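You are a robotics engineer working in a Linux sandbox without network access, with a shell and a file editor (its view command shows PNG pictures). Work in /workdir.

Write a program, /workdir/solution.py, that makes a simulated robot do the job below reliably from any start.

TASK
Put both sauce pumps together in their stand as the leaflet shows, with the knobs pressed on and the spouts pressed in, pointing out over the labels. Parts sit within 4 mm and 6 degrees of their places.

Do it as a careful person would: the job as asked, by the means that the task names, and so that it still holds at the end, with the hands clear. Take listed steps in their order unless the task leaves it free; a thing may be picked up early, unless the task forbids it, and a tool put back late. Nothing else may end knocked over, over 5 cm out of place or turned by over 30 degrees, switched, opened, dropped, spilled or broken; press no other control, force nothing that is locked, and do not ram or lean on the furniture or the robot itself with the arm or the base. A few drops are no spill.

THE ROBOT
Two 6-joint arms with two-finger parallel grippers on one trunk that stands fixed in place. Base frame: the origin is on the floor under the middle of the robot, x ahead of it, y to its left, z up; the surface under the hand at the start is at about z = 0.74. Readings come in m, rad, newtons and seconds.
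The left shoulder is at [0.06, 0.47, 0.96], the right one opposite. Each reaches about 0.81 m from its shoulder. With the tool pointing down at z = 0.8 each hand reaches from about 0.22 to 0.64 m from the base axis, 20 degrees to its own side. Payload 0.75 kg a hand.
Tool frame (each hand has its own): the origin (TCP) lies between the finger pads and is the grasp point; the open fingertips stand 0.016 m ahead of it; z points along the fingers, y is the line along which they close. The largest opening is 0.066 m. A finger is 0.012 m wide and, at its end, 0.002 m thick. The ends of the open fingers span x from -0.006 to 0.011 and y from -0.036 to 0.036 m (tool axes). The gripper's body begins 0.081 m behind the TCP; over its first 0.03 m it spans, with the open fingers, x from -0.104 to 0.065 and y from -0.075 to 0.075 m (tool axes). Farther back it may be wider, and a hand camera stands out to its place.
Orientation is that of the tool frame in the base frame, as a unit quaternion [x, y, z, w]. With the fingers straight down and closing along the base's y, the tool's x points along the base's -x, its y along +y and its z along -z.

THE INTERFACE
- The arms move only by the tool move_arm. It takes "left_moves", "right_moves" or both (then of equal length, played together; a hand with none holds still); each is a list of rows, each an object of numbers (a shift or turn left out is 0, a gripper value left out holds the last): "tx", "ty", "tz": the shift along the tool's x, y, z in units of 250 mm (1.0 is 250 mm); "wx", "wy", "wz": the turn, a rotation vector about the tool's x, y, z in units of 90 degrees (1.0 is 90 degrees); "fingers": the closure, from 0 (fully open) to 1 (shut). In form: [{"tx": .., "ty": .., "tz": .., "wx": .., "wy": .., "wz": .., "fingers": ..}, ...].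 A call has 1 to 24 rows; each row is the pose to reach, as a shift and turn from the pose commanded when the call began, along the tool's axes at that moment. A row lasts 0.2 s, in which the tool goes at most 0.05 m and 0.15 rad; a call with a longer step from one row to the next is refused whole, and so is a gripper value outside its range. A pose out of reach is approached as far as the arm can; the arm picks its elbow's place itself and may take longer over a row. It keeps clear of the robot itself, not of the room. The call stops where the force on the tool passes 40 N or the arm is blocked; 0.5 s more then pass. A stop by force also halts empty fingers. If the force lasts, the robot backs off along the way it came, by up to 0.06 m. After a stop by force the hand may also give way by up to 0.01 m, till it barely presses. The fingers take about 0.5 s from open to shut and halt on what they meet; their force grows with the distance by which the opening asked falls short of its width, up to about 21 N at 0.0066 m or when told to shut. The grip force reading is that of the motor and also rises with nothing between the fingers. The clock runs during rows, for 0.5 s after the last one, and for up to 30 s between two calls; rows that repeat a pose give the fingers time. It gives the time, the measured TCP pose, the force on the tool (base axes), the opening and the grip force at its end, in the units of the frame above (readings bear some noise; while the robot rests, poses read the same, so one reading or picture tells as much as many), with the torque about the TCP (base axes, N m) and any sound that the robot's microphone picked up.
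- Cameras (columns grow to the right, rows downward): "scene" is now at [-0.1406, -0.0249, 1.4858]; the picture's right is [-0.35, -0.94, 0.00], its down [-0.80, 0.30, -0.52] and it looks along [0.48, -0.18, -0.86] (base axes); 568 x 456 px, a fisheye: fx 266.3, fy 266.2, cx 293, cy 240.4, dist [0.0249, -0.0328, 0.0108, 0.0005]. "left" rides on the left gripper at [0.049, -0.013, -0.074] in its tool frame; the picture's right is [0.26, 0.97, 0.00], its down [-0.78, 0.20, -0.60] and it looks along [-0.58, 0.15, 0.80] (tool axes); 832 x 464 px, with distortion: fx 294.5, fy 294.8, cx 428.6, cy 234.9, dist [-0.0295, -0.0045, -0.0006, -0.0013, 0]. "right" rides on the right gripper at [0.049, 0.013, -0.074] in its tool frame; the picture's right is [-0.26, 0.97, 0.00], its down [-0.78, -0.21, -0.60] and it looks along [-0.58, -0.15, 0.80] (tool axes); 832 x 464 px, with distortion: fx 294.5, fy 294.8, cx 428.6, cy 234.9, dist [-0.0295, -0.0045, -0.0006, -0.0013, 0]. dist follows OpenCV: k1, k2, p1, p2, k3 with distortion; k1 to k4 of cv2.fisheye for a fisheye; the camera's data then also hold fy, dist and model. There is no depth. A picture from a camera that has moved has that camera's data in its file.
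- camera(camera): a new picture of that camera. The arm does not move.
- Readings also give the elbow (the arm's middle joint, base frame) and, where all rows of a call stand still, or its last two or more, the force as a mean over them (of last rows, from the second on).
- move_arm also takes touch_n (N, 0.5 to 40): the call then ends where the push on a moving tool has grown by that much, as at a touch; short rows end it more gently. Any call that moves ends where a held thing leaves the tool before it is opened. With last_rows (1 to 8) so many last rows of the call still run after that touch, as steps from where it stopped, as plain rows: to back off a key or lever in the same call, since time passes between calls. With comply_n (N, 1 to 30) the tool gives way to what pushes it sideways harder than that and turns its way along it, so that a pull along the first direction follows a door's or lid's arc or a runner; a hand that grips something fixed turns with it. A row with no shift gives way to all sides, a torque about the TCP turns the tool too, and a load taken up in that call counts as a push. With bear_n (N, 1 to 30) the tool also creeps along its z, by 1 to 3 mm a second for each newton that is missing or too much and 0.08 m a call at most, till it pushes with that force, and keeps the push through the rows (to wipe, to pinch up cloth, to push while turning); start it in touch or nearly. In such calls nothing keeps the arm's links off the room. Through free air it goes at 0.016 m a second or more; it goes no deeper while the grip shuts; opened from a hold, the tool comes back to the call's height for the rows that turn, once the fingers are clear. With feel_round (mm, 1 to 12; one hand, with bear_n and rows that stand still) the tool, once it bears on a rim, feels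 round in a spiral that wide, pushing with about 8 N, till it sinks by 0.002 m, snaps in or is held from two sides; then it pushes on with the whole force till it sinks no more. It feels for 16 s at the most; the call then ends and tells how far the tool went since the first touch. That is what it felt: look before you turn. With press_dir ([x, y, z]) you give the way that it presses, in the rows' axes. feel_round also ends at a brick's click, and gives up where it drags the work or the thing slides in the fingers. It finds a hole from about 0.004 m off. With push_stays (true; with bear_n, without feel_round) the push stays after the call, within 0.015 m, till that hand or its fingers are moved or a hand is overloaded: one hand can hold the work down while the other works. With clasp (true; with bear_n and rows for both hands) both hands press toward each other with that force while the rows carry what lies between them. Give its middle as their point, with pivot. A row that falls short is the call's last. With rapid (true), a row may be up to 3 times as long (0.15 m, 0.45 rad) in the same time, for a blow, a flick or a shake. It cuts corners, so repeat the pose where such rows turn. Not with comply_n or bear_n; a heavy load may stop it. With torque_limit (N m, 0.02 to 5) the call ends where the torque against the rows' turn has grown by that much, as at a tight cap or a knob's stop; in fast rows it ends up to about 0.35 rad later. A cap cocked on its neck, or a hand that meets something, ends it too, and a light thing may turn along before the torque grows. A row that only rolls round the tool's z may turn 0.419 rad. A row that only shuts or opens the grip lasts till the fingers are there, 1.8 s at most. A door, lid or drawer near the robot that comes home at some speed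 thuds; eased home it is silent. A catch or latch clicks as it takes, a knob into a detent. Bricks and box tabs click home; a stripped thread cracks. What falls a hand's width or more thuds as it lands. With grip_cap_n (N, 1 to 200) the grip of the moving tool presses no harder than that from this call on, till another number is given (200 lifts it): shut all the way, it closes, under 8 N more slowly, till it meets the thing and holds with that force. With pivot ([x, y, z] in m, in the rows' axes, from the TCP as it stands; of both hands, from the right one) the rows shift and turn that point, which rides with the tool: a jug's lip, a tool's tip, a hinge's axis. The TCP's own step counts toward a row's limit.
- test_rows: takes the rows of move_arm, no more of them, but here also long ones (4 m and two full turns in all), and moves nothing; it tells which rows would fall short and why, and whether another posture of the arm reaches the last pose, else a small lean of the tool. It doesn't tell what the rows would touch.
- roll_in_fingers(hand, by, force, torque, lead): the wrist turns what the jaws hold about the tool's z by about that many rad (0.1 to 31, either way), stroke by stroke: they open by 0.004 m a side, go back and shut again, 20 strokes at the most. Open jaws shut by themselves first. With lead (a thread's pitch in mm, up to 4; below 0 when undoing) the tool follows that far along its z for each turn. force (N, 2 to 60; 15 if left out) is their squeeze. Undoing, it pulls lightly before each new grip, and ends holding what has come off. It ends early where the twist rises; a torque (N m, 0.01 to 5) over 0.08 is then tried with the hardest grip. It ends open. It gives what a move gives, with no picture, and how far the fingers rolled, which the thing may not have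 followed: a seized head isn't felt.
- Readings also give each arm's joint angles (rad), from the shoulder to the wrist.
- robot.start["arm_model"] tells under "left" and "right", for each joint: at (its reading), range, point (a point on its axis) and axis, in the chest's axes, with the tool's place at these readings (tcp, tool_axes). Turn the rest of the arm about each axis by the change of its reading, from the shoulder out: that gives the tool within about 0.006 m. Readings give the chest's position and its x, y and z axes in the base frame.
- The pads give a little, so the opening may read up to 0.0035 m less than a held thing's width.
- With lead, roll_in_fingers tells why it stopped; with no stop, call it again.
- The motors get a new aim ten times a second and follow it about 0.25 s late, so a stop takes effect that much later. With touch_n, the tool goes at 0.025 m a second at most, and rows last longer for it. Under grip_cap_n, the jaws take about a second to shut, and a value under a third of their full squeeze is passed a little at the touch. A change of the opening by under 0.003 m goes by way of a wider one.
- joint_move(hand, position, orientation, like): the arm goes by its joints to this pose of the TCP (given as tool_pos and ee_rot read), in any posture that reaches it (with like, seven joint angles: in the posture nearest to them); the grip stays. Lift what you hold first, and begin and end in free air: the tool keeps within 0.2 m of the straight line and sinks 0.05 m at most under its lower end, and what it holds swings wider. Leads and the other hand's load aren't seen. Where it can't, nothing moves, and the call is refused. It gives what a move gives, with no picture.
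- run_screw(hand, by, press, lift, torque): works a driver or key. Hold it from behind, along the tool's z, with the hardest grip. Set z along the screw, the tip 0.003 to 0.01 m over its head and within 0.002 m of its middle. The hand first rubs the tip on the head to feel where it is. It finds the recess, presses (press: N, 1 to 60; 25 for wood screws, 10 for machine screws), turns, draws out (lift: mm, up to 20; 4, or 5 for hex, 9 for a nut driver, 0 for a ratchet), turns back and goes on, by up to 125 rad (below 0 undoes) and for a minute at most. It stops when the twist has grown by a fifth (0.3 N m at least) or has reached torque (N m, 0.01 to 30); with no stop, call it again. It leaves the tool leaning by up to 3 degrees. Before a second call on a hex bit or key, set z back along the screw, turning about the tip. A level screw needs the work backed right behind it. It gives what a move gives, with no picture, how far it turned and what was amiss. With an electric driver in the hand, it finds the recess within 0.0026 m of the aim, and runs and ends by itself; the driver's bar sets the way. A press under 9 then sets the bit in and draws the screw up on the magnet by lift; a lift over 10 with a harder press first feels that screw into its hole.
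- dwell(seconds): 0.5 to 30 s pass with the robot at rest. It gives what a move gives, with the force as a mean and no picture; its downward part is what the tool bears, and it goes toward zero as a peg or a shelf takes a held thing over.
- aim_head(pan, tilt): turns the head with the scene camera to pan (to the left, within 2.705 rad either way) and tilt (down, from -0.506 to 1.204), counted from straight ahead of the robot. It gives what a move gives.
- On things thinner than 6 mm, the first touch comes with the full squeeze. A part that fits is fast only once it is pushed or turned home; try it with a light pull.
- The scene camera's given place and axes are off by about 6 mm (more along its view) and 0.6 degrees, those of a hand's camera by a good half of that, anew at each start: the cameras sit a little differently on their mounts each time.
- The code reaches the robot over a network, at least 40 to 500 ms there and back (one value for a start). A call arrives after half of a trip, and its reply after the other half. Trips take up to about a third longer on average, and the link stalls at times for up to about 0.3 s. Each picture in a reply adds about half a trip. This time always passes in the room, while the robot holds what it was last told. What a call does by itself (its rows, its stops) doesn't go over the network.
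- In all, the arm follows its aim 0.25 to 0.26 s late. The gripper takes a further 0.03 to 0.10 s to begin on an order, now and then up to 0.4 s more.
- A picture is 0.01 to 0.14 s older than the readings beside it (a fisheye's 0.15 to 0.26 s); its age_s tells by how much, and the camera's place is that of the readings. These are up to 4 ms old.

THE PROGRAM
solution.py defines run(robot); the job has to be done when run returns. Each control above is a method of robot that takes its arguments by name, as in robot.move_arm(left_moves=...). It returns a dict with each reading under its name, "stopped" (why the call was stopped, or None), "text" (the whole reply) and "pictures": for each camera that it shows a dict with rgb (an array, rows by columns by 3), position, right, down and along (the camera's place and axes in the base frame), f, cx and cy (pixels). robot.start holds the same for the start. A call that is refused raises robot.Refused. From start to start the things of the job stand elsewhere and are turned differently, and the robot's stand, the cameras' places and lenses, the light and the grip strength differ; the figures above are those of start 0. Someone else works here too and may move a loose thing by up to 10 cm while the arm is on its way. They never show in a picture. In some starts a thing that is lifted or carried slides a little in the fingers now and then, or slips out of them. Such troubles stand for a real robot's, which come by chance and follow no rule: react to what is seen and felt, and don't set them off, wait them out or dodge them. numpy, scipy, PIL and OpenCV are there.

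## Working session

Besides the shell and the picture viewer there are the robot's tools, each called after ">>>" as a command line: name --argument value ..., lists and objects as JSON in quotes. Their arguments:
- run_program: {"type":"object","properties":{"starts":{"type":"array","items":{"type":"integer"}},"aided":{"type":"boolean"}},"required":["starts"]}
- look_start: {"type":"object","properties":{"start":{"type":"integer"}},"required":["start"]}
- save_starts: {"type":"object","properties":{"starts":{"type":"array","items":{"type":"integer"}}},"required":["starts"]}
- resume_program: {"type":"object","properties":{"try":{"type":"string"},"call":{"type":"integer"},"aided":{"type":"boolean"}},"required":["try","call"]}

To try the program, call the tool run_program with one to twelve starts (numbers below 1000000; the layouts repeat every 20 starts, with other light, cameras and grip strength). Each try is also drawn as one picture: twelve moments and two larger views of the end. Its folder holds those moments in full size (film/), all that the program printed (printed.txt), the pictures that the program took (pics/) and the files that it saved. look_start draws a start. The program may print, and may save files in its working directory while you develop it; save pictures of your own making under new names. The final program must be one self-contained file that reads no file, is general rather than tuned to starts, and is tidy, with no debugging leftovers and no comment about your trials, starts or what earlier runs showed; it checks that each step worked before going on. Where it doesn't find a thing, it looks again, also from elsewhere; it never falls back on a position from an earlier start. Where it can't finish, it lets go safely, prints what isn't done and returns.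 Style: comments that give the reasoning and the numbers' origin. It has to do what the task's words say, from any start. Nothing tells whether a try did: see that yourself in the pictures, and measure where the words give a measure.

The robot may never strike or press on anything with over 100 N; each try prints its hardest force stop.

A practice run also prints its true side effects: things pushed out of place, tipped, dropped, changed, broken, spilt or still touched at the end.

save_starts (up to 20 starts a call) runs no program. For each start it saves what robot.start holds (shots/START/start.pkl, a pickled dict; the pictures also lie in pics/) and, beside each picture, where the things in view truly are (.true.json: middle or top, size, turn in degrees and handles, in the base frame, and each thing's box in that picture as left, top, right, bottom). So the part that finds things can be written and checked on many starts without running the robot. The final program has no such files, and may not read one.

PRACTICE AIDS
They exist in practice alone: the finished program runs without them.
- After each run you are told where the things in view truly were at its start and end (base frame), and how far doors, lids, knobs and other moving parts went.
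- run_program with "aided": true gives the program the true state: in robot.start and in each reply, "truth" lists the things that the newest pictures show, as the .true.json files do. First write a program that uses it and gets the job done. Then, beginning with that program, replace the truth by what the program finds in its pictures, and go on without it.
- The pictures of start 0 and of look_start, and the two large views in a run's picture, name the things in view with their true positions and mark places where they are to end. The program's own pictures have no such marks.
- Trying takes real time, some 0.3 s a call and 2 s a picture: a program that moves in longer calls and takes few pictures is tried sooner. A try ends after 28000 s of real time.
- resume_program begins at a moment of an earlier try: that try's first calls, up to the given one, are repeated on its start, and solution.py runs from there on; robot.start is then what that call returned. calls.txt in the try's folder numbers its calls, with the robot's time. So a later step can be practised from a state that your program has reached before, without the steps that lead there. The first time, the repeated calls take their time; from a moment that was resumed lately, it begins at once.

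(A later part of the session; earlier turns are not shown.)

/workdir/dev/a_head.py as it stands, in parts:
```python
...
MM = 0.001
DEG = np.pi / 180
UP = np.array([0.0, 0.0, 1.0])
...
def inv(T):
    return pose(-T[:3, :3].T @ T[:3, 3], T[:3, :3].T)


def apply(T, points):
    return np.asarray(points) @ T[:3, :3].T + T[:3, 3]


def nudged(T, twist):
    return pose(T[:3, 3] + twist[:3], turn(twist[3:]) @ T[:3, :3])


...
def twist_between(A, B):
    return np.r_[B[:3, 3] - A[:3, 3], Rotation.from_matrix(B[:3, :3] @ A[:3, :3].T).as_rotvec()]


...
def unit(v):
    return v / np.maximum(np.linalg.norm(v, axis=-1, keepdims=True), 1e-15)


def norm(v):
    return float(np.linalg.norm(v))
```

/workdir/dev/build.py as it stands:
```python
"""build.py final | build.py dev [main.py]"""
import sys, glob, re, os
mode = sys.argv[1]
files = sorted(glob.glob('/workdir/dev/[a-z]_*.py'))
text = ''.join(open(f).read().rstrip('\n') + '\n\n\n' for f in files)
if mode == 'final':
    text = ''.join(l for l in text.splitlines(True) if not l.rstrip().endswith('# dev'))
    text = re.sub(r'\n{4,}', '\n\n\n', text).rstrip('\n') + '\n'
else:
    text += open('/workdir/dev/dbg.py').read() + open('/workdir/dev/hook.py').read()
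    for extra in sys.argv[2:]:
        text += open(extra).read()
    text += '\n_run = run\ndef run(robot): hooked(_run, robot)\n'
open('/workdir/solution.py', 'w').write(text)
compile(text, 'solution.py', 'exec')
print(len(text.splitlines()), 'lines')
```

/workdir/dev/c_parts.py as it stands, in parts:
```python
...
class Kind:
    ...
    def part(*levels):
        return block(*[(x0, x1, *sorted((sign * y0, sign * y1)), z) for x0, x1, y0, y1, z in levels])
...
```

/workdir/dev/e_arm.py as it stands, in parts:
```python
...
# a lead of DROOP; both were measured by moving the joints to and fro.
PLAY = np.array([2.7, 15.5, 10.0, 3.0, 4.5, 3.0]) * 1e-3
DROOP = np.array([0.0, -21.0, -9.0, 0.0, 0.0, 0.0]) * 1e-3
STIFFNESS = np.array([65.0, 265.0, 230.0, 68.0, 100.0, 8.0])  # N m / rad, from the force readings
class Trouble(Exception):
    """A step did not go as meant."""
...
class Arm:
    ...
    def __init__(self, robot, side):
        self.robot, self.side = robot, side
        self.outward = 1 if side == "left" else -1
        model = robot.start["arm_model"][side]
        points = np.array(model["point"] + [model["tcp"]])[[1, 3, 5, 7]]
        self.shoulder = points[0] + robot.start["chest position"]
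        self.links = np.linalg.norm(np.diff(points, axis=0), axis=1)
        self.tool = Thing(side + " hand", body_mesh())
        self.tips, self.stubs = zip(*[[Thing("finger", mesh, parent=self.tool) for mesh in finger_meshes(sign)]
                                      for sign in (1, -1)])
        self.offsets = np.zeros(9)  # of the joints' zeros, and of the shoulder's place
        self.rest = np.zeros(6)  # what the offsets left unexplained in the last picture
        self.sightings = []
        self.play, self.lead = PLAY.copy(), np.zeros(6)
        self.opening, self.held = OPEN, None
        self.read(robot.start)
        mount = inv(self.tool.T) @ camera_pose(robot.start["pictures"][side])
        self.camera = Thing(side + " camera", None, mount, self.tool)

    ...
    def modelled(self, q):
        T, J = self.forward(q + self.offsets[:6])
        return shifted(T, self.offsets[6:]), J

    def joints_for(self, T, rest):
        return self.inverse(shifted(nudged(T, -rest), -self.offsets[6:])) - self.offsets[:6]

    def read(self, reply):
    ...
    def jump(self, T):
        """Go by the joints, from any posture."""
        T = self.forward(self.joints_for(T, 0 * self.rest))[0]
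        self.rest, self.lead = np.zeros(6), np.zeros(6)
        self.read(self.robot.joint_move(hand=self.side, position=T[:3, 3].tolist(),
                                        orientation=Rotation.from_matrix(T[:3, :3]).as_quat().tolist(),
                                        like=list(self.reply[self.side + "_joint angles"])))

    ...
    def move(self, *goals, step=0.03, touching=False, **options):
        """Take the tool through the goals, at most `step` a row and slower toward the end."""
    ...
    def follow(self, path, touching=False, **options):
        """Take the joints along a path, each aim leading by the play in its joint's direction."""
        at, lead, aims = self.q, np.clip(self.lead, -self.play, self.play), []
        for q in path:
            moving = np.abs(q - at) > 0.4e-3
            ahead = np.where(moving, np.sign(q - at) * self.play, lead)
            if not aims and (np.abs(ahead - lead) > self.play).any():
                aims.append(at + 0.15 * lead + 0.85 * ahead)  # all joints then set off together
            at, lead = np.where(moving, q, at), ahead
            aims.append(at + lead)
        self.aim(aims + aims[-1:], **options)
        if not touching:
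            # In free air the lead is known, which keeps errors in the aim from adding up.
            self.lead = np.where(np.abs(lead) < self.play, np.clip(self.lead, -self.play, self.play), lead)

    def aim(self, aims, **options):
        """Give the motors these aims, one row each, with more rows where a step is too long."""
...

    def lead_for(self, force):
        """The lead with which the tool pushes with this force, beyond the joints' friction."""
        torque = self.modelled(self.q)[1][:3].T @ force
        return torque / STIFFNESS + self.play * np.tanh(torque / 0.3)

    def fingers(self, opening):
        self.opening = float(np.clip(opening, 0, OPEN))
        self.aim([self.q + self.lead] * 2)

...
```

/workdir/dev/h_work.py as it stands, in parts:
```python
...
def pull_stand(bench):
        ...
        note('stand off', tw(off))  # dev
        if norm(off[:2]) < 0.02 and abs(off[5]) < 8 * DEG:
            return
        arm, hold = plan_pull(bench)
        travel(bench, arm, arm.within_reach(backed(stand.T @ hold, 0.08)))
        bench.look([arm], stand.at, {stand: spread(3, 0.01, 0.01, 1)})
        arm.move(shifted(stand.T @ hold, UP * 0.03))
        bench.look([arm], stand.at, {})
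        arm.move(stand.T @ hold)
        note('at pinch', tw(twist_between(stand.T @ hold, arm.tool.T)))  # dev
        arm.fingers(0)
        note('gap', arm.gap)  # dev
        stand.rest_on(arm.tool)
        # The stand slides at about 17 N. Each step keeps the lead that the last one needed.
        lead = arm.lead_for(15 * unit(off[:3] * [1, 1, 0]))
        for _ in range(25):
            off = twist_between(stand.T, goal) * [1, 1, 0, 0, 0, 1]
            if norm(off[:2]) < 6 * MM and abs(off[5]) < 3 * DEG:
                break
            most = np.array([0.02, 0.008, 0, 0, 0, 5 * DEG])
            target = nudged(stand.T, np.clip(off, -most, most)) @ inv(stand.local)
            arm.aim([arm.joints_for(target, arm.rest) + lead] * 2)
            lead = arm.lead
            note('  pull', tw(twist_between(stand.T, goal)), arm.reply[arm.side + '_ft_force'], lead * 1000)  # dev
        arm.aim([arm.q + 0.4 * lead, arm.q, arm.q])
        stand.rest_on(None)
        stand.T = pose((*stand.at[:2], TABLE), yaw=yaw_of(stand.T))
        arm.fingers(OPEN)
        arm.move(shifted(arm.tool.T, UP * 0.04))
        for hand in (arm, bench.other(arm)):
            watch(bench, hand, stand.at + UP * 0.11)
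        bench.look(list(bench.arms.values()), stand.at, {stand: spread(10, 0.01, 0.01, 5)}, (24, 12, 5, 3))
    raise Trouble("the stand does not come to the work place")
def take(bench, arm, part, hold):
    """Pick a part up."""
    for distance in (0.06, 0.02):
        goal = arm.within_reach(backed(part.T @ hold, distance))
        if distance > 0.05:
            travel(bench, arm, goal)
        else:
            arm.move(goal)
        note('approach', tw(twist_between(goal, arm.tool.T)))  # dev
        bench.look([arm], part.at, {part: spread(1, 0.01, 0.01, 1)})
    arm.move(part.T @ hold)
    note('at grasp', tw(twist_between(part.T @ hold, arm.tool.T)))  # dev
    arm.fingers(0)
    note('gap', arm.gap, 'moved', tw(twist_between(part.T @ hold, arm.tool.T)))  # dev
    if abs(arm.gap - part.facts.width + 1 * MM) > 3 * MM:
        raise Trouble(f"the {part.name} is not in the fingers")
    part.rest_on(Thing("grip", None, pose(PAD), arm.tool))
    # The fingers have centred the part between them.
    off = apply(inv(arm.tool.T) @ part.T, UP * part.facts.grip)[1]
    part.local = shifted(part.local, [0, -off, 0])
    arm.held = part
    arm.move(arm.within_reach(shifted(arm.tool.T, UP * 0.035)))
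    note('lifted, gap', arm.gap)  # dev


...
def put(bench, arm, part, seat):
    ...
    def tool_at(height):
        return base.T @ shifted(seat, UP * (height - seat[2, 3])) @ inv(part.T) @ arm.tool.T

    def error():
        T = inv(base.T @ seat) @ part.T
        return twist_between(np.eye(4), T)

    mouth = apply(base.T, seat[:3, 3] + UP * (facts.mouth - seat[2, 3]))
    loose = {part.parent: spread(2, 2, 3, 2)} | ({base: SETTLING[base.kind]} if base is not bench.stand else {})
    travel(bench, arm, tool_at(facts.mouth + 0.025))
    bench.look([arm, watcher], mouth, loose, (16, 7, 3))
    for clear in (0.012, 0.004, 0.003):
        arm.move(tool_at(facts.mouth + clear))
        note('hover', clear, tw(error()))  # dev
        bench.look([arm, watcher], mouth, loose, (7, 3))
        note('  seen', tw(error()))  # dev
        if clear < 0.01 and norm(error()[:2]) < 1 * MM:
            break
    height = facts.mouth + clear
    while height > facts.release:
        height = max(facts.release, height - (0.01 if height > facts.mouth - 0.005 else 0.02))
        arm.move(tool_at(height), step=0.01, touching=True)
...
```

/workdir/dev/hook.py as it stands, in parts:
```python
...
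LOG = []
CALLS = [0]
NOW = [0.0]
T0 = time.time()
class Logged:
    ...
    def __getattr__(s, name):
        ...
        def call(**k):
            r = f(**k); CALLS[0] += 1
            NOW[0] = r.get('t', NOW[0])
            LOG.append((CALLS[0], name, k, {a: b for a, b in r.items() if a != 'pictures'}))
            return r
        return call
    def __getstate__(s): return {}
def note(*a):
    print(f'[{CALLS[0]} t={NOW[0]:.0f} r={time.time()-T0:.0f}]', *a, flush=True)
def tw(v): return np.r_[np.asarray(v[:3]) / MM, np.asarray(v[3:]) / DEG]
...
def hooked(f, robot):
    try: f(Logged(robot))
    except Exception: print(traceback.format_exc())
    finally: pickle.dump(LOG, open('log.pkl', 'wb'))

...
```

```bash
cd /workdir; python - <<'EOF'
p='/workdir/dev/e_arm.py'; s=open(p).read()
s=s.replace("PLAY = np.array([2.7, 15.5, 10.0, 3.0, 4.5, 3.0]) * 1e-3","PLAY = np.array([2.7, 15.5, 6.0, 2.5, 3.0, 2.0]) * 1e-3")
s=s.replace("self.play, self.lead = PLAY.copy(), np.zeros(6)","self.lead = np.zeros(6)")
s=s.replace("self.play","PLAY")
s=s.replace('''            moving = np.abs(q - at) > 0.4e-3
''','''            # Turning a joint back is less exact than going on, and not worth it for a trifle.
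            moving = np.abs(q - at) > np.where((q - at) * lead < 0, 0.2 * PLAY, 0.3e-3)
''')
i=s.index("    def lead_for("); j=s.index("    def fingers(")
s=s[:i]+'''    def settle(self, goal, point=None, aside=1.0 * MM, height=2.0 * MM):
        """Move to the goal and trim till a point of the load is within these bounds of its own.

        A move ends 0.5 mm off sideways and 1 mm in height at random, but the readings show it."""
        local = np.zeros(3) if point is None else apply(inv(self.tool.T), point)
        for _ in range(4):
            self.move(goal)
            off = apply(self.tool.T, local) - apply(goal, local)
            note('      settle', off * 1000)  # dev
            if norm(off[:2]) < aside and abs(off[2]) < height:
                return
        if norm(off) > 5 * MM:
            raise Trouble(f"something is in the {self.side} hand's way")

    def lead_for(self, force, way=None):
        """The lead with which the tool pushes with a force while it stands or moves some way."""
        J = self.modelled(self.q)[1]
        torque = J[:3].T @ force
        turning = torque / 0.3 if way is None else np.linalg.solve(J, way) / 0.003
        return torque / STIFFNESS + PLAY * np.tanh(turning)

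'''+s[j:]
open(p,'w').write(s)

p='/workdir/dev/h_work.py'; s=open(p).read()
s=s.replace('''        arm.move(stand.T @ hold)
''','''        arm.settle(stand.T @ hold, aside=3 * MM, height=3 * MM)
''')
i=s.index("        # The stand slides at about"); j=s.index("        arm.aim([arm.q + 0.4")
s=s[:i]+'''        # The stand slides at about 17 N, and at 13 N with some of its weight taken off.
        # Each step keeps the lead that the last one needed.
        lead = None
        for _ in range(25):
            off = twist_between(stand.T, goal) * [1, 1, 0, 0, 0, 1]
            if norm(off[:2]) < 8 * MM and abs(off[5]) < 3 * DEG:
                break
            most = np.array([0.02, 0.008, 0, 0, 0, 5 * DEG])
            step = np.clip(off, -most, most)
            lead = arm.lead_for(11 * unit(step[:3]) + 6 * UP, step) if lead is None else arm.lead
            lead[0] = np.clip(lead[0], -0.1, 0.1)  # from 0.13 rad on, the arm counts as blocked
            arm.aim([arm.joints_for(nudged(stand.T, step) @ inv(stand.local), arm.rest) + lead] * 2)
            note('  pull', tw(twist_between(stand.T, goal)), arm.reply[arm.side + '_ft_force'], arm.lead * 1000)  # dev
'''+s[j:]
s=s.replace("arm.aim([arm.q + 0.4 * lead, arm.q, arm.q])","arm.aim([arm.q + 0.4 * arm.lead, arm.q, arm.q])")
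s=s.replace('''    arm.move(part.T @ hold)
    note('at grasp\'''','''    arm.settle(part.T @ hold, aside=1.5 * MM, height=1.5 * MM)
    note('at grasp\'''')
s=s.replace('''        arm.move(tool_at(facts.mouth + clear))
''','''        if clear > 0.01:
            arm.move(tool_at(facts.mouth + clear))
        else:
            arm.settle(tool_at(facts.mouth + clear), part.at)
''').replace("for clear in (0.012, 0.004, 0.003):","for clear in (0.012, 0.005, 0.004):")
open(p,'w').write(s)
p='/workdir/dev/hook.py'; s=open(p).read()
s=s.replace("""    print(f'[{CALLS[0]} t={NOW[0]:.0f} r={time.time()-T0:.0f}]', *a, flush=True)""","""    with open('notes.txt', 'a') as f: print(f'[{CALLS[0]} t={NOW[0]:.0f} r={time.time()-T0:.0f}]', *a, file=f)""")
s=s.replace("except Exception: print(traceback.format_exc())","except Exception: note(traceback.format_exc()); print(traceback.format_exc()[-300:])")
s=s.replace("LOG.append((CALLS[0], name, k, {a: b for a, b in r.items() if a != 'pictures'}))","LOG.append((CALLS[0], name, k, {a: b for a, b in r.items() if a != 'pictures'}))\n            if 'truth' in r: TRUTH[:] = [r['truth']]\n            for line in r.get('text', '').splitlines():\n                if any(w in line for w in ('sound', 'click', 'thud', 'stopped', 'short', 'left the', 'heard')): note('!!!', line)")
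s=s.replace("CALLS = [0]","CALLS = [0]\nTRUTH = []")
open(p,'w').write(s)
EOF
python dev/build.py dev
```

```text
1327 lines
```

>>> run_program --starts '[0,1]' --aided true

```text
start 0: the program ran to its end; ended at 310 s after 186 calls; force stops 0; side effects: pumps barrel0 is still touched; pumps ball0 is still touched; pumps barrel0 does not stay where it was left; pumps ball0 does not stay where it was left; picture: runs/010_start0/film.png
truly, at the start (base frame, m): pump stand middle [0.525, -0.061, 0.765], turned -106.0 degrees; red jar middle [0.66, 0.3, 0.791], turned -90.0 degrees; pump barrel middle [0.685, 0.225, 0.788], turned -90.0 degrees; valve ball middle [0.465, 0.15, 0.762], turned -90.0 degrees; pump spring middle [0.54, 0.15, 0.762], turned -90.0 degrees; red piston middle [0.675, -0.25, 0.784], turned -90.0 degrees; pump lid middle [0.515, 0.3, 0.756], turned -90.0 degrees; yellow jar middle [0.66, -0.4, 0.791], turned -90.0 degrees; pump barrel middle [0.685, -0.325, 0.788], turned -90.0 degrees; valve ball middle [0.465, -0.25, 0.762], turned -90.0 degrees; pump spring middle [0.54, -0.25, 0.762], turned -90.0 degrees; yellow piston middle [0.675, 0.15, 0.784], turned -90.0 degrees; pump lid middle [0.515, -0.4, 0.756], turned -90.0 degrees; pump spout middle [0.579, 0.218, 0.77], turned -90.0 degrees; red knob middle [0.475, -0.318, 0.756], turned -90.0 degrees; pump spout middle [0.579, -0.318, 0.77], turned -90.0 degrees
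truly, at the end (base frame, m): pump stand middle [0.422, -0.042, 0.765], turned -87.0 degrees; red jar middle [0.421, 0.007, 0.795], turned -87.0 degrees; pump barrel middle [0.421, 0.008, 0.813], turned -156.0 degrees; valve ball middle [0.421, 0.01, 0.862], turned -84.0 degrees; pump spring middle [0.54, 0.15, 0.762], turned -90.0 degrees; pump lid middle [0.515, 0.3, 0.756], turned -90.0 degrees; yellow jar middle [0.425, -0.093, 0.795], turned -87.0 degrees; pump barrel middle [0.416, -0.098, 0.804], turned -27.0 degrees; yellow piston middle [0.675, 0.15, 0.784], turned -90.0 degrees; pump lid middle [0.515, -0.4, 0.756], turned -90.0 degrees; pump spout middle [0.579, 0.218, 0.77], turned -90.0 degrees; red knob middle [0.475, -0.318, 0.756], turned -90.0 degrees; yellow knob middle [0.475, 0.218, 0.756], turned -90.0 degrees; sauce pump set parts tray middle [0.575, 0.23, 0.762], turned -90.0 degrees; sauce pump set parts tray middle [0.575, -0.33, 0.762], turned -90.0 degrees; sauce pump set leaflet middle [0.865, -0.086, 0.873], turned -87.0 degrees
ution.py", line 1183, in put
    arm.settle(tool_at(facts.mouth + clear), part.at)
    ~~~~~~~~~~^^^^^^^^^^^^^^^^^^^^^^^^^^^^^^^^^^^^^^^
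  File "solution.py", line 729, in settle
    raise Trouble(f"something is in the {self.side} hand's way")
<run_path>.Trouble: something is in the left hand's way

start 1: the program ran to its end; ended at 215 s after 134 calls; force stops 0; side effects: none; picture: runs/010_start1/film.png
truly, at the start (base frame, m): pump stand middle [0.546, -0.052, 0.765], turned -85.0 degrees; red jar middle [0.645, 0.307, 0.791], turned -87.0 degrees; pump barrel middle [0.674, 0.234, 0.788], turned -87.0 degrees; valve ball middle [0.459, 0.146, 0.762], turned -87.0 degrees; pump spring middle [0.534, 0.151, 0.762], turned -87.0 degrees; red piston middle [0.661, -0.256, 0.784], turned -89.0 degrees; pump lid middle [0.5, 0.299, 0.756], turned -87.0 degrees; yellow jar middle [0.65, -0.407, 0.791], turned -89.0 degrees; pump barrel middle [0.673, -0.331, 0.788], turned -89.0 degrees; valve ball middle [0.451, -0.261, 0.762], turned -89.0 degrees; pump spring middle [0.526, -0.259, 0.762], turned -89.0 degrees; yellow piston middle [0.669, 0.159, 0.784], turned -87.0 degrees; pump lid middle [0.505, -0.41, 0.756], turned -89.0 degrees; pump spout middle [0.569, 0.221, 0.77], turned -87.0 degrees; red knob middle [0.463, -0.329, 0.756], turned -89.0 degrees; pump spout middle [0.567, -0.326, 0.77], turned -89.0 degrees
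truly, at the end (base frame, m): pump stand middle [0.406, -0.054, 0.765], turned -89.0 degrees; red jar middle [0.407, -0.005, 0.795], turned -89.0 degrees; pump barrel middle [0.407, -0.004, 0.796], turned -152.0 degrees; valve ball middle [0.459, 0.146, 0.762], turned -87.0 degrees; pump spring middle [0.534, 0.151, 0.762], turned -87.0 degrees; red piston middle [0.661, -0.256, 0.784], turned -89.0 degrees; pump lid middle [0.5, 0.299, 0.756], turned -87.0 degrees; yellow jar middle [0.408, -0.103, 0.795], turned -89.0 degrees; pump barrel middle [0.669, -0.334, 0.788], turned -94.0 degrees; pump spring middle [0.526, -0.259, 0.762], turned -89.0 degrees; yellow piston middle [0.669, 0.159, 0.784], turned -87.0 degrees; pump lid middle [0.505, -0.41, 0.756], turned -89.0 degrees; pump spout middle [0.569, 0.221, 0.77], turned -87.0 degrees; red knob middle [0.463, -0.329, 0.756], turned -89.0 degrees; pump spout middle [0.567, -0.326, 0.77], turned -89.0 degrees; sauce pump set parts tray middle [0.563, -0.338, 0.762], turned -89.0 degrees
, in follow
    self.aim(aims + aims[-1:], **options)
    ~~~~~~~~^^^^^^^^^^^^^^^^^^^^^^^^^^^^^
  File "solution.py", line 714, in aim
    raise Trouble(self.reply["stopped"])
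<run_path>.Trouble: stopped in row 8 (right hand): the held thing left the tool; the commanded pose is now the measured one
```

```bash
cd /workdir; cat > dev/n.sh <<'EOF'
#!/bin/bash
# n.sh run from to : notes of a run between two call numbers, compact
awk -v a=$2 -v b=$3 '{n=substr($1,2)+0} (n>=a && n<=b)' /workdir/runs/$1/notes.txt | sed -E 's/ t=[0-9]+ r=[0-9]+//; s/ sd \[[^]]*\]//; s/  +/ /g; s/\[ /[/g' 
EOF
chmod +x dev/n.sh; dev/n.sh 010_start0 14 186 | grep -v "hand \[" | cut -c1-150; tail -2 runs/010_start0/notes.txt
```

```text
[14] stand off [-105.76 11.6 0. -0. 0. 16.46]
[16] stand [0.91 0.11 -0. 0. -0. -0.15] [0.66 255.7 ]
[19] settle [-0.15 -1.17 1.98]
[19] at pinch [-0.15 -1.17 1.98 -0.07 -0.02 -0.05]
[20] gap 0.0418
[21] pull [-91.7 8.22 0.48 -0.12 0.15 12.9 ] [15.4, 1.5, -6.5] [106.29 -28.14 3.49 29.05 5.1 -14.91]
[22] pull [-73.04 1.63 0.07 0.06 0.19 8.35] [13.0, -3.4, -3.4] [101.9 -30.68 9.79 31.98 -1.7 -20.89]
[23] pull [-48.36 -5.32 0.06 -0.24 0.04 2.54] [15.7, 3.8, -8.2] [90.42 -30.37 9.72 25.94 1.36 -14.4 ]
[24] pull [-20.51 -7.07 -0.02 -0. 0.02 -1.96] [14.2, 2.7, -6.7] [71.72 -31.29 11.9 26.45 -1.24 1.53]
[25] pull [3.32 -4.42 -0.26 -0.07 -0.15 -1.94] [14.4, 4.0, -4.1] [64.29 -31.2 13.21 19.53 0.77 31.41]
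[32] stand [6.3 2.05 -0. 0. -0. 0.96] [0.8 576.4]
[32] stand off [-2.5 -6.33 0. -0. 0. -2.79]
[32] saved state
[32] ===== jar of the red pump
[34] approach [0.44 -0.78 -1.35 -0.31 0.06 -0.19]
[35] jar of the red pump [-0.29 -0.51 0. 0. 0. -0.07] [0.81 326.85]
[36] approach [0.68 -0.61 1.25 0.06 0.07 -0.28]
[37] jar of the red pump [0.26 -0.25 -0. 0. 0. 0.13] [0.72 348.6 ]
[38] settle [0.69 0.13 -0.33]
[38] at grasp [0.69 0.13 -0.33 -0. -0.23 0.18]
[39] gap 0.0554 moved [0.52 -0.22 -0.48 0.09 -0.12 0.43]
[40] lifted, gap 0.0554
[43] grip [-0.14 0.1 -0.04 0.27 0.18 0.29] [0.7 490.75]
[44] hover 0.012 [0.31 2.48 51.57 0.19 0.31 0.38]
[46] grip [-0.05 -0. 0.03 -0.03 -0.04 -0.01] [0.67 495.2 ]
[46] seen [0.56 1.99 51.53 0.09 0.18 0.3 ]
[47] settle [-0.29 -1.11 1.78]
[48] settle [-0.4 0.23 -0.82]
[48] hover 0.005 [-0.39 0.25 46.18 0.09 -0.05 0.11]
[50] grip [0.01 0.01 -0.03 0.04 -0.02 -0. ] [0.7 490.5]
[50] seen [-0.33 0.86 46.23 0.17 -0.02 0.08]
[51] down 45 [1.88 -0.22 38.98 0.2 -0.36 -0.23] 2.0 [-0.3, 0.1, 1.4]
[52] down 25 [1.02 -0.42 16.78 -0.08 -0.19 -0.35] -0.2 [0.1, -0.4, 1.5]
[53] down 8 [0.87 -0.36 0.86 0.12 0.07 -0.36] 0.9 [-0.5, -0.2, 1.4]
[54] press 4 [0.87 -0.36 0.36 0.12 0.07 -0.37] [-2.37, 3.28, 5.9] [0. 23.68 10.94 -3.93 3.08 0.2 ] 
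[57] grip [0.01 0.01 -0.01 -0.03 0.1 -0.01] [0.67 427.75]
[57] seen [1.09 -0.56 0.34 0.15 0.17 -0.29]
[62] jar of the red pump [1.51 -0.19 0.16 -0.02 -0.24 -0.15] [0.78 280.15]
[62] placed [1.5 -0.26 0.16 -0.03 -0.24 -0.15]
[62] saved state
[62] ===== jar of the yellow pump
[64] approach [-0.9 0.97 -5.48 0.28 0.5 0.43]
[65] jar of the yellow pump [0.24 0.55 -0. -0. 0. 0.22] [0.79 400.35]
[66] approach [0.12 0.58 0.96 -0.32 0.46 -0.36]
[67] jar of the yellow pump [0.24 -0.3 -0. -0. 0. -0.13] [0.72 383.25]
[68] settle [1.64 -0.51 0.68]
[69] settle [-0.77 1.06 -0.48]
[69] at grasp [-0.77 1.06 -0.48 0.24 -0.02 -0.28]
[70] gap 0.0552 moved [0.08 0.68 -0.21 0.02 0.1 -0.39]
[71] lifted, gap 0.0552
[74] grip [1.41 0.06 0.38 -0.61 0.23 -0.21] [0.73 535.2 ]
[75] hover 0.012 [1.85 -2.23 53.13 -0.18 -0.06 -0.16]
[77] grip [-0. -0.01 -0.06 0.01 0.01 0.01] [0.73 476.3 ]
[77] seen [1.71 -1.74 52.85 -0.18 0.01 -0.07]
[78] settle [-0.06 0.08 -0.04]
[78] hover 0.005 [-0.05 0.08 46.96 0. -0.02 0.11]
[80] grip [-0.01 0. -0. -0.01 -0.01 -0. ] [0.75 480.25]
[80] seen [-0.06 0.34 46.98 0.12 -0.08 0.05]
[81] down 45 [-0.19 0.79 37.41 0.31 -0.01 0.21] 0.4 [0.7, 0.1, 1.4]
[82] down 25 [-0.42 0.47 18.78 0.26 0.05 -0.06] 1.8 [0.0, 1.1, 0.4]
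[83] down 8 [-0.47 -1.06 0.52 -0.26 0.14 -0. ] 0.5 [-0.9, -0.8, 2.5]
[84] press 4 [-0.27 -1.01 0.1 -0.28 0.02 -0.01] [1.12, 1.15, 8.35] [-0.71 23.23 9.65 4.34 4.37 -2.24] 
[87] grip [-0.03 -0. 0.03 0.06 -0.12 -0. ] [0.7 415.2]
[87] seen [-0.61 0.37 0.25 -0.24 0.14 -0.05]
[92] jar of the yellow pump [0.12 -0.46 0.29 0.12 -0.22 0.04] [0.89 265.95]
[92] placed [0.1 -0.47 0.29 0.11 -0.22 0.04]
[92] saved state
[92] ===== barrel of the red pump
[94] approach [-2.6 0.39 -2.72 -0.06 0.56 -0.16]
[95] barrel of the red pump [-0.59 -1.03 -0. 0. -0. 0.03] [0.37 131.65]
[96] approach [1.92 -0.87 0.14 0.06 0.03 0.18]
[97] barrel of the red pump [0.71 -0.31 0. -0. 0. -0.11] [0.27 177.2 ]
[98] settle [0.02 0.27 1.81]
[99] settle [-0.93 0.67 -1.86]
[100] settle [-0.26 0.46 -1.96]
[101] settle [-0.04 -0.48 -1.09]
[101] at grasp [-0.04 -0.48 -1.09 0.01 -0.21 -0.07]
[102] gap 0.0301 moved [-0.23 -0.27 -0.38 -0.02 -0.21 0.05]
[103] lifted, gap 0.0301
[106] grip [-1.05 2.21 0.52 0.15 -0.24 0.01] [0.52 245.6 ]
[106] jar of the red pump [0.06 -0.5 -0.16 -0.09 0.06 0.16] [0.8 229.65]
[107] hover 0.012 [-1.81 1.81 100.96 -0.09 0.22 -0.16]
[109] grip [-0.14 1.5 0.52 0.08 -0.37 -0.26] [0.51 276.4 ]
[109] jar of the red pump [-0. 0.2 -0.18 -0.09 0.03 0.05] [0.82 242.2 ]
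[109] seen [-3.04 2.78 101.48 0.09 0.22 -0.36]
[110] settle [0.97 -2.43 1.06]
[111] settle [0.1 1.97 -1.54]
[112] settle [-0.18 -0.21 1.69]
[112] hover 0.005 [0.15 -0.23 97.69 -0.08 0.24 -0.27]
[114] grip [-0. 0. -0.06 -0.12 0.05 -0.4 ] [0.53 270.7 ]
[114] jar of the red pump [0.01 0.23 -0.12 -0.09 0.02 0.07] [0.83 243.9 ]
[114] seen [0.52 -0.34 97.57 -0.25 -0.09 -0.77]
[115] down 90 [0.59 -0.39 86.64 -0.17 -0.28 0.1 ] 0.6 [0.1, 0.4, 0.8]
[116] down 80 [2.46 -1.32 77.52 -0.36 -0.64 0.12] 1.5 [0.0, -0.4, 0.5]
[117] down 60 [2.47 -0.91 56.83 -0.34 -0.56 0.2 ] 0.8 [0.8, -0.1, 0.4]
[118] down 40 [1.89 -1.64 35.65 -0.48 -0.53 0.42] -0.3 [-0.9, 0.4, -0.3]
[119] down 20 [5.7 -0.98 20.82 -0.23 -1.2 0.26] 4.8 [-0.3, -0.1, 6.2]
[120] down 4 [10.03 -0.31 20.67 0.02 -2.28 0.35] 20.7 [-6.1, 8.4, 18.5]
[121] press 4 [10.16 -0.36 20.96 -0.06 -2.45 0.42] [-1.83, 3.08, 10.51] [-0.9 25.91 9. 10.47 6.87 -3.74] 
[124] grip [-0.03 2.15 1.27 2.96 1.5 0.11] [0.6 157.6]
[124] jar of the red pump [-0.09 -0.54 0.05 -0.01 0.03 -0.15] [0.68 315.45]
[124] seen [3.12 -0.21 22.08 -0.28 0.56 1.1 ]
[129] barrel of the red pump [-0.36 0.27 1.03 -0.41 -0.42 0.01] [0.17 81.95]
[129] placed [-0.34 0.28 1.03 -0.43 -0.4 0.01]
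[129] saved state
[129] ===== barrel of the yellow pump
[131] approach [-0.06 1.05 -2.98 -0.13 0.47 0.05]
[132] barrel of the yellow pump [0.11 0.7 -0. -0. 0. 0.03] [0.39 141.65]
[133] approach [-0.61 0.17 0.58 -0.05 0.2 0.33]
[134] barrel of the yellow pump [0.17 0.48 -0. -0. 0. 0.01] [0.38 187.95]
[135] settle [-0.29 0.25 -0.42]
[135] at grasp [-0.29 0.25 -0.42 -0.07 -0.03 -0.27]
[136] gap 0.0304 moved [1.03 -0.33 -0.08 0.02 -0.15 -0.01]
[137] lifted, gap 0.0303
[141] grip [-0.43 -3.33 1.99 0.33 0.27 1.02] [0.55 260. ]
[141] jar of the yellow pump [-0.06 -0.44 0.02 -0.02 0.07 -0.02] [0.84 211.5 ]
[142] hover 0.012 [-0.62 -0.64 102.4 0.08 0.03 0.12]
[144] grip [-0.14 0. -0.12 -0.05 -0.14 0.84] [0.56 283.5 ]
[144] jar of the yellow pump [0.04 -0. -0.06 0. 0.02 0.05] [0.73 242.1 ]
[144] seen [-0.22 -0.48 102.28 -0.16 0.03 0.95]
[145] settle [0.22 -0.26 -0.42]
[145] hover 0.005 [-0.21 -0.26 95.58 -0.08 -0.07 -0.12]
[147] grip [-0.12 -0.06 -0.01 -0.06 -0.31 1.25] [0.51 287.8 ]
[147] jar of the yellow pump [-0.06 -0.34 -0.24 0.04 0.05 -0.08] [0.76 262.95]
[147] seen [-1.4 -0.36 96.27 -0.15 -0.29 1.09]
[148] settle [-1.95 0.14 -0.3 ]
[149] settle [0.75 -1.61 -0.74]
[150] settle [0.1 1.48 -0.23]
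[151] settle [-0.4 -1.31 -2.33]
[151] hover 0.004 [-1.37 0.11 92.68 0.17 0.27 -0.25]
[153] grip [0.01 -0.01 -0.02 -0.05 0.02 0.68] [0.51 284.05]
[153] jar of the yellow pump [-0.03 -0.29 -0.25 0.02 0.06 -0.13] [0.76 268.25]
[153] seen [-1.49 -0.18 92.87 0.29 -0.03 0.52]
[154] down 89 [1.48 -0.21 87.13 -0.16 -0.44 0.48] 2.1 [0.4, -0.5, 0.3]
[155] down 69 [2.07 0.1 67.95 -0.14 -0.72 0.29] 2.9 [0.8, 1.1, 0.2]
[156] down 49 [2.67 1.08 45.56 0.1 -0.46 0.19] 0.6 [0.3, 0.1, 0.1]
[157] down 29 [2.11 -0.82 27.45 -0.05 -0.54 0.17] 2.4 [0.8, 0.0, 1.0]
[158] down 9 [10.61 -2.02 21.35 -0.49 -2.01 -0.25] 16.3 [-1.3, -3.2, 15.2]
[159] press 4 [10.9 -2.1 21.47 -0.46 -2.17 -0.26] [-1.31, -2.48, 8.68] [0.95 24.07 10.2 -9.04 5.02 4.1 ] 
[162] grip [-0.33 -0.44 0.52 -4.18 0.94 0.08] [0.53 177.75]
[162] jar of the yellow pump [0.6 2.26 -0.1 -0.3 -0.15 0.83] [0.53 299.45]
[162] seen [3.65 -0.7 22.52 -0.03 1.85 -0.76]
[167] barrel of the yellow pump [0.21 -0.5 -2.54 0.43 0.23 0.02] [0.27 80.95]
[167] placed [0.17 -0.51 -2.54 0.45 0.2 0.02]
[167] saved state
[167] ===== ball of the red pump
[169] approach [-2.06 -1.52 -0.13 -0.47 0.44 -0.1 ]
[170] ball of the red pump [-0.07 0.06 -0. -0. -0. 0.01] [0.99 18. ]
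[171] approach [0.99 1.67 -0.11 -0.06 -0.21 0.17]
[172] ball of the red pump [-0.15 0.01 -0. 0. -0. -0.01] [1. 26.]
[173] settle [-1.03 -2.18 -0.53]
[174] settle [0.95 0.71 0.17]
[174] at grasp [0.95 0.71 0.17 0.04 -0.17 0.25]
[175] gap 0.0141 moved [1.37 0.75 0.7 0.06 -0.43 0.25]
[176] lifted, gap 0.0141
[179] grip [0.75 -0.53 0.7 -0.02 0.27 -0. ] [0.86 37. ]
[179] barrel of the red pump [-0.45 0.56 0.02 -0.16 -0.17 0. ] [0.07 152.35]
[180] hover 0.012 [2.23 -0.34 93.02 -0.28 -0.37 0.31]
[182] grip [0.32 0.08 -0.06 0.11 -0.23 0.03] [0.79 37. ]
[182] barrel of the red pump [-0.34 0.17 0.02 -0.15 -0.02 0. ] [0.07 148.75]
[182] seen [3.15 -0.43 92.64 0.04 -0.48 0.34]
[183] settle [2.93 -1.65 8.99]
[184] settle [3.02 -1.48 8.34]
[185] settle [2.53 1.09 7.97]
[186] settle [3.36 -0.96 8. ]
[186] Traceback (most recent call last):
[186] cpu 64

[186 t=310 r=509] cpu 64
```

```bash
cd /workdir; ls; ls dev; wc -l dev/*.py; ls runs
```

```text
dev
m1.png
m2.png
m3.png
pics
runs
shots
solution.py
start0
a_head.py
b_mesh.py
base.py
build.py
c_parts.py
crop.py
d_vis.py
dbg.py
e1.py
e2.py
e3.py
e_arm.py
f_bench.py
fingerfit.py
g_plan.py
geo.py
h_work.py
hook.py
mont.py
n.sh
state2.pkl
state3.pkl
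t1.py
t2.py
   65 dev/a_head.py
   70 dev/b_mesh.py
   71 dev/base.py
   16 dev/build.py
  116 dev/c_parts.py
   12 dev/crop.py
  282 dev/d_vis.py
   29 dev/dbg.py
   32 dev/e1.py
   34 dev/e2.py
   56 dev/e3.py
  211 dev/e_arm.py
  159 dev/f_bench.py
   32 dev/fingerfit.py
  165 dev/g_plan.py
  152 dev/geo.py
  165 dev/h_work.py
   57 dev/hook.py
   14 dev/mont.py
   50 dev/t1.py
   16 dev/t2.py
 1804 total
002_start5
003_start0
004_start0
005_start0
006_start0
007_start0
007_start1
007_start2
008_start0
008_start1
009_start0
009_start1
009_start2
009_start3
009_start4
009_start5
010_start0
010_start1
```

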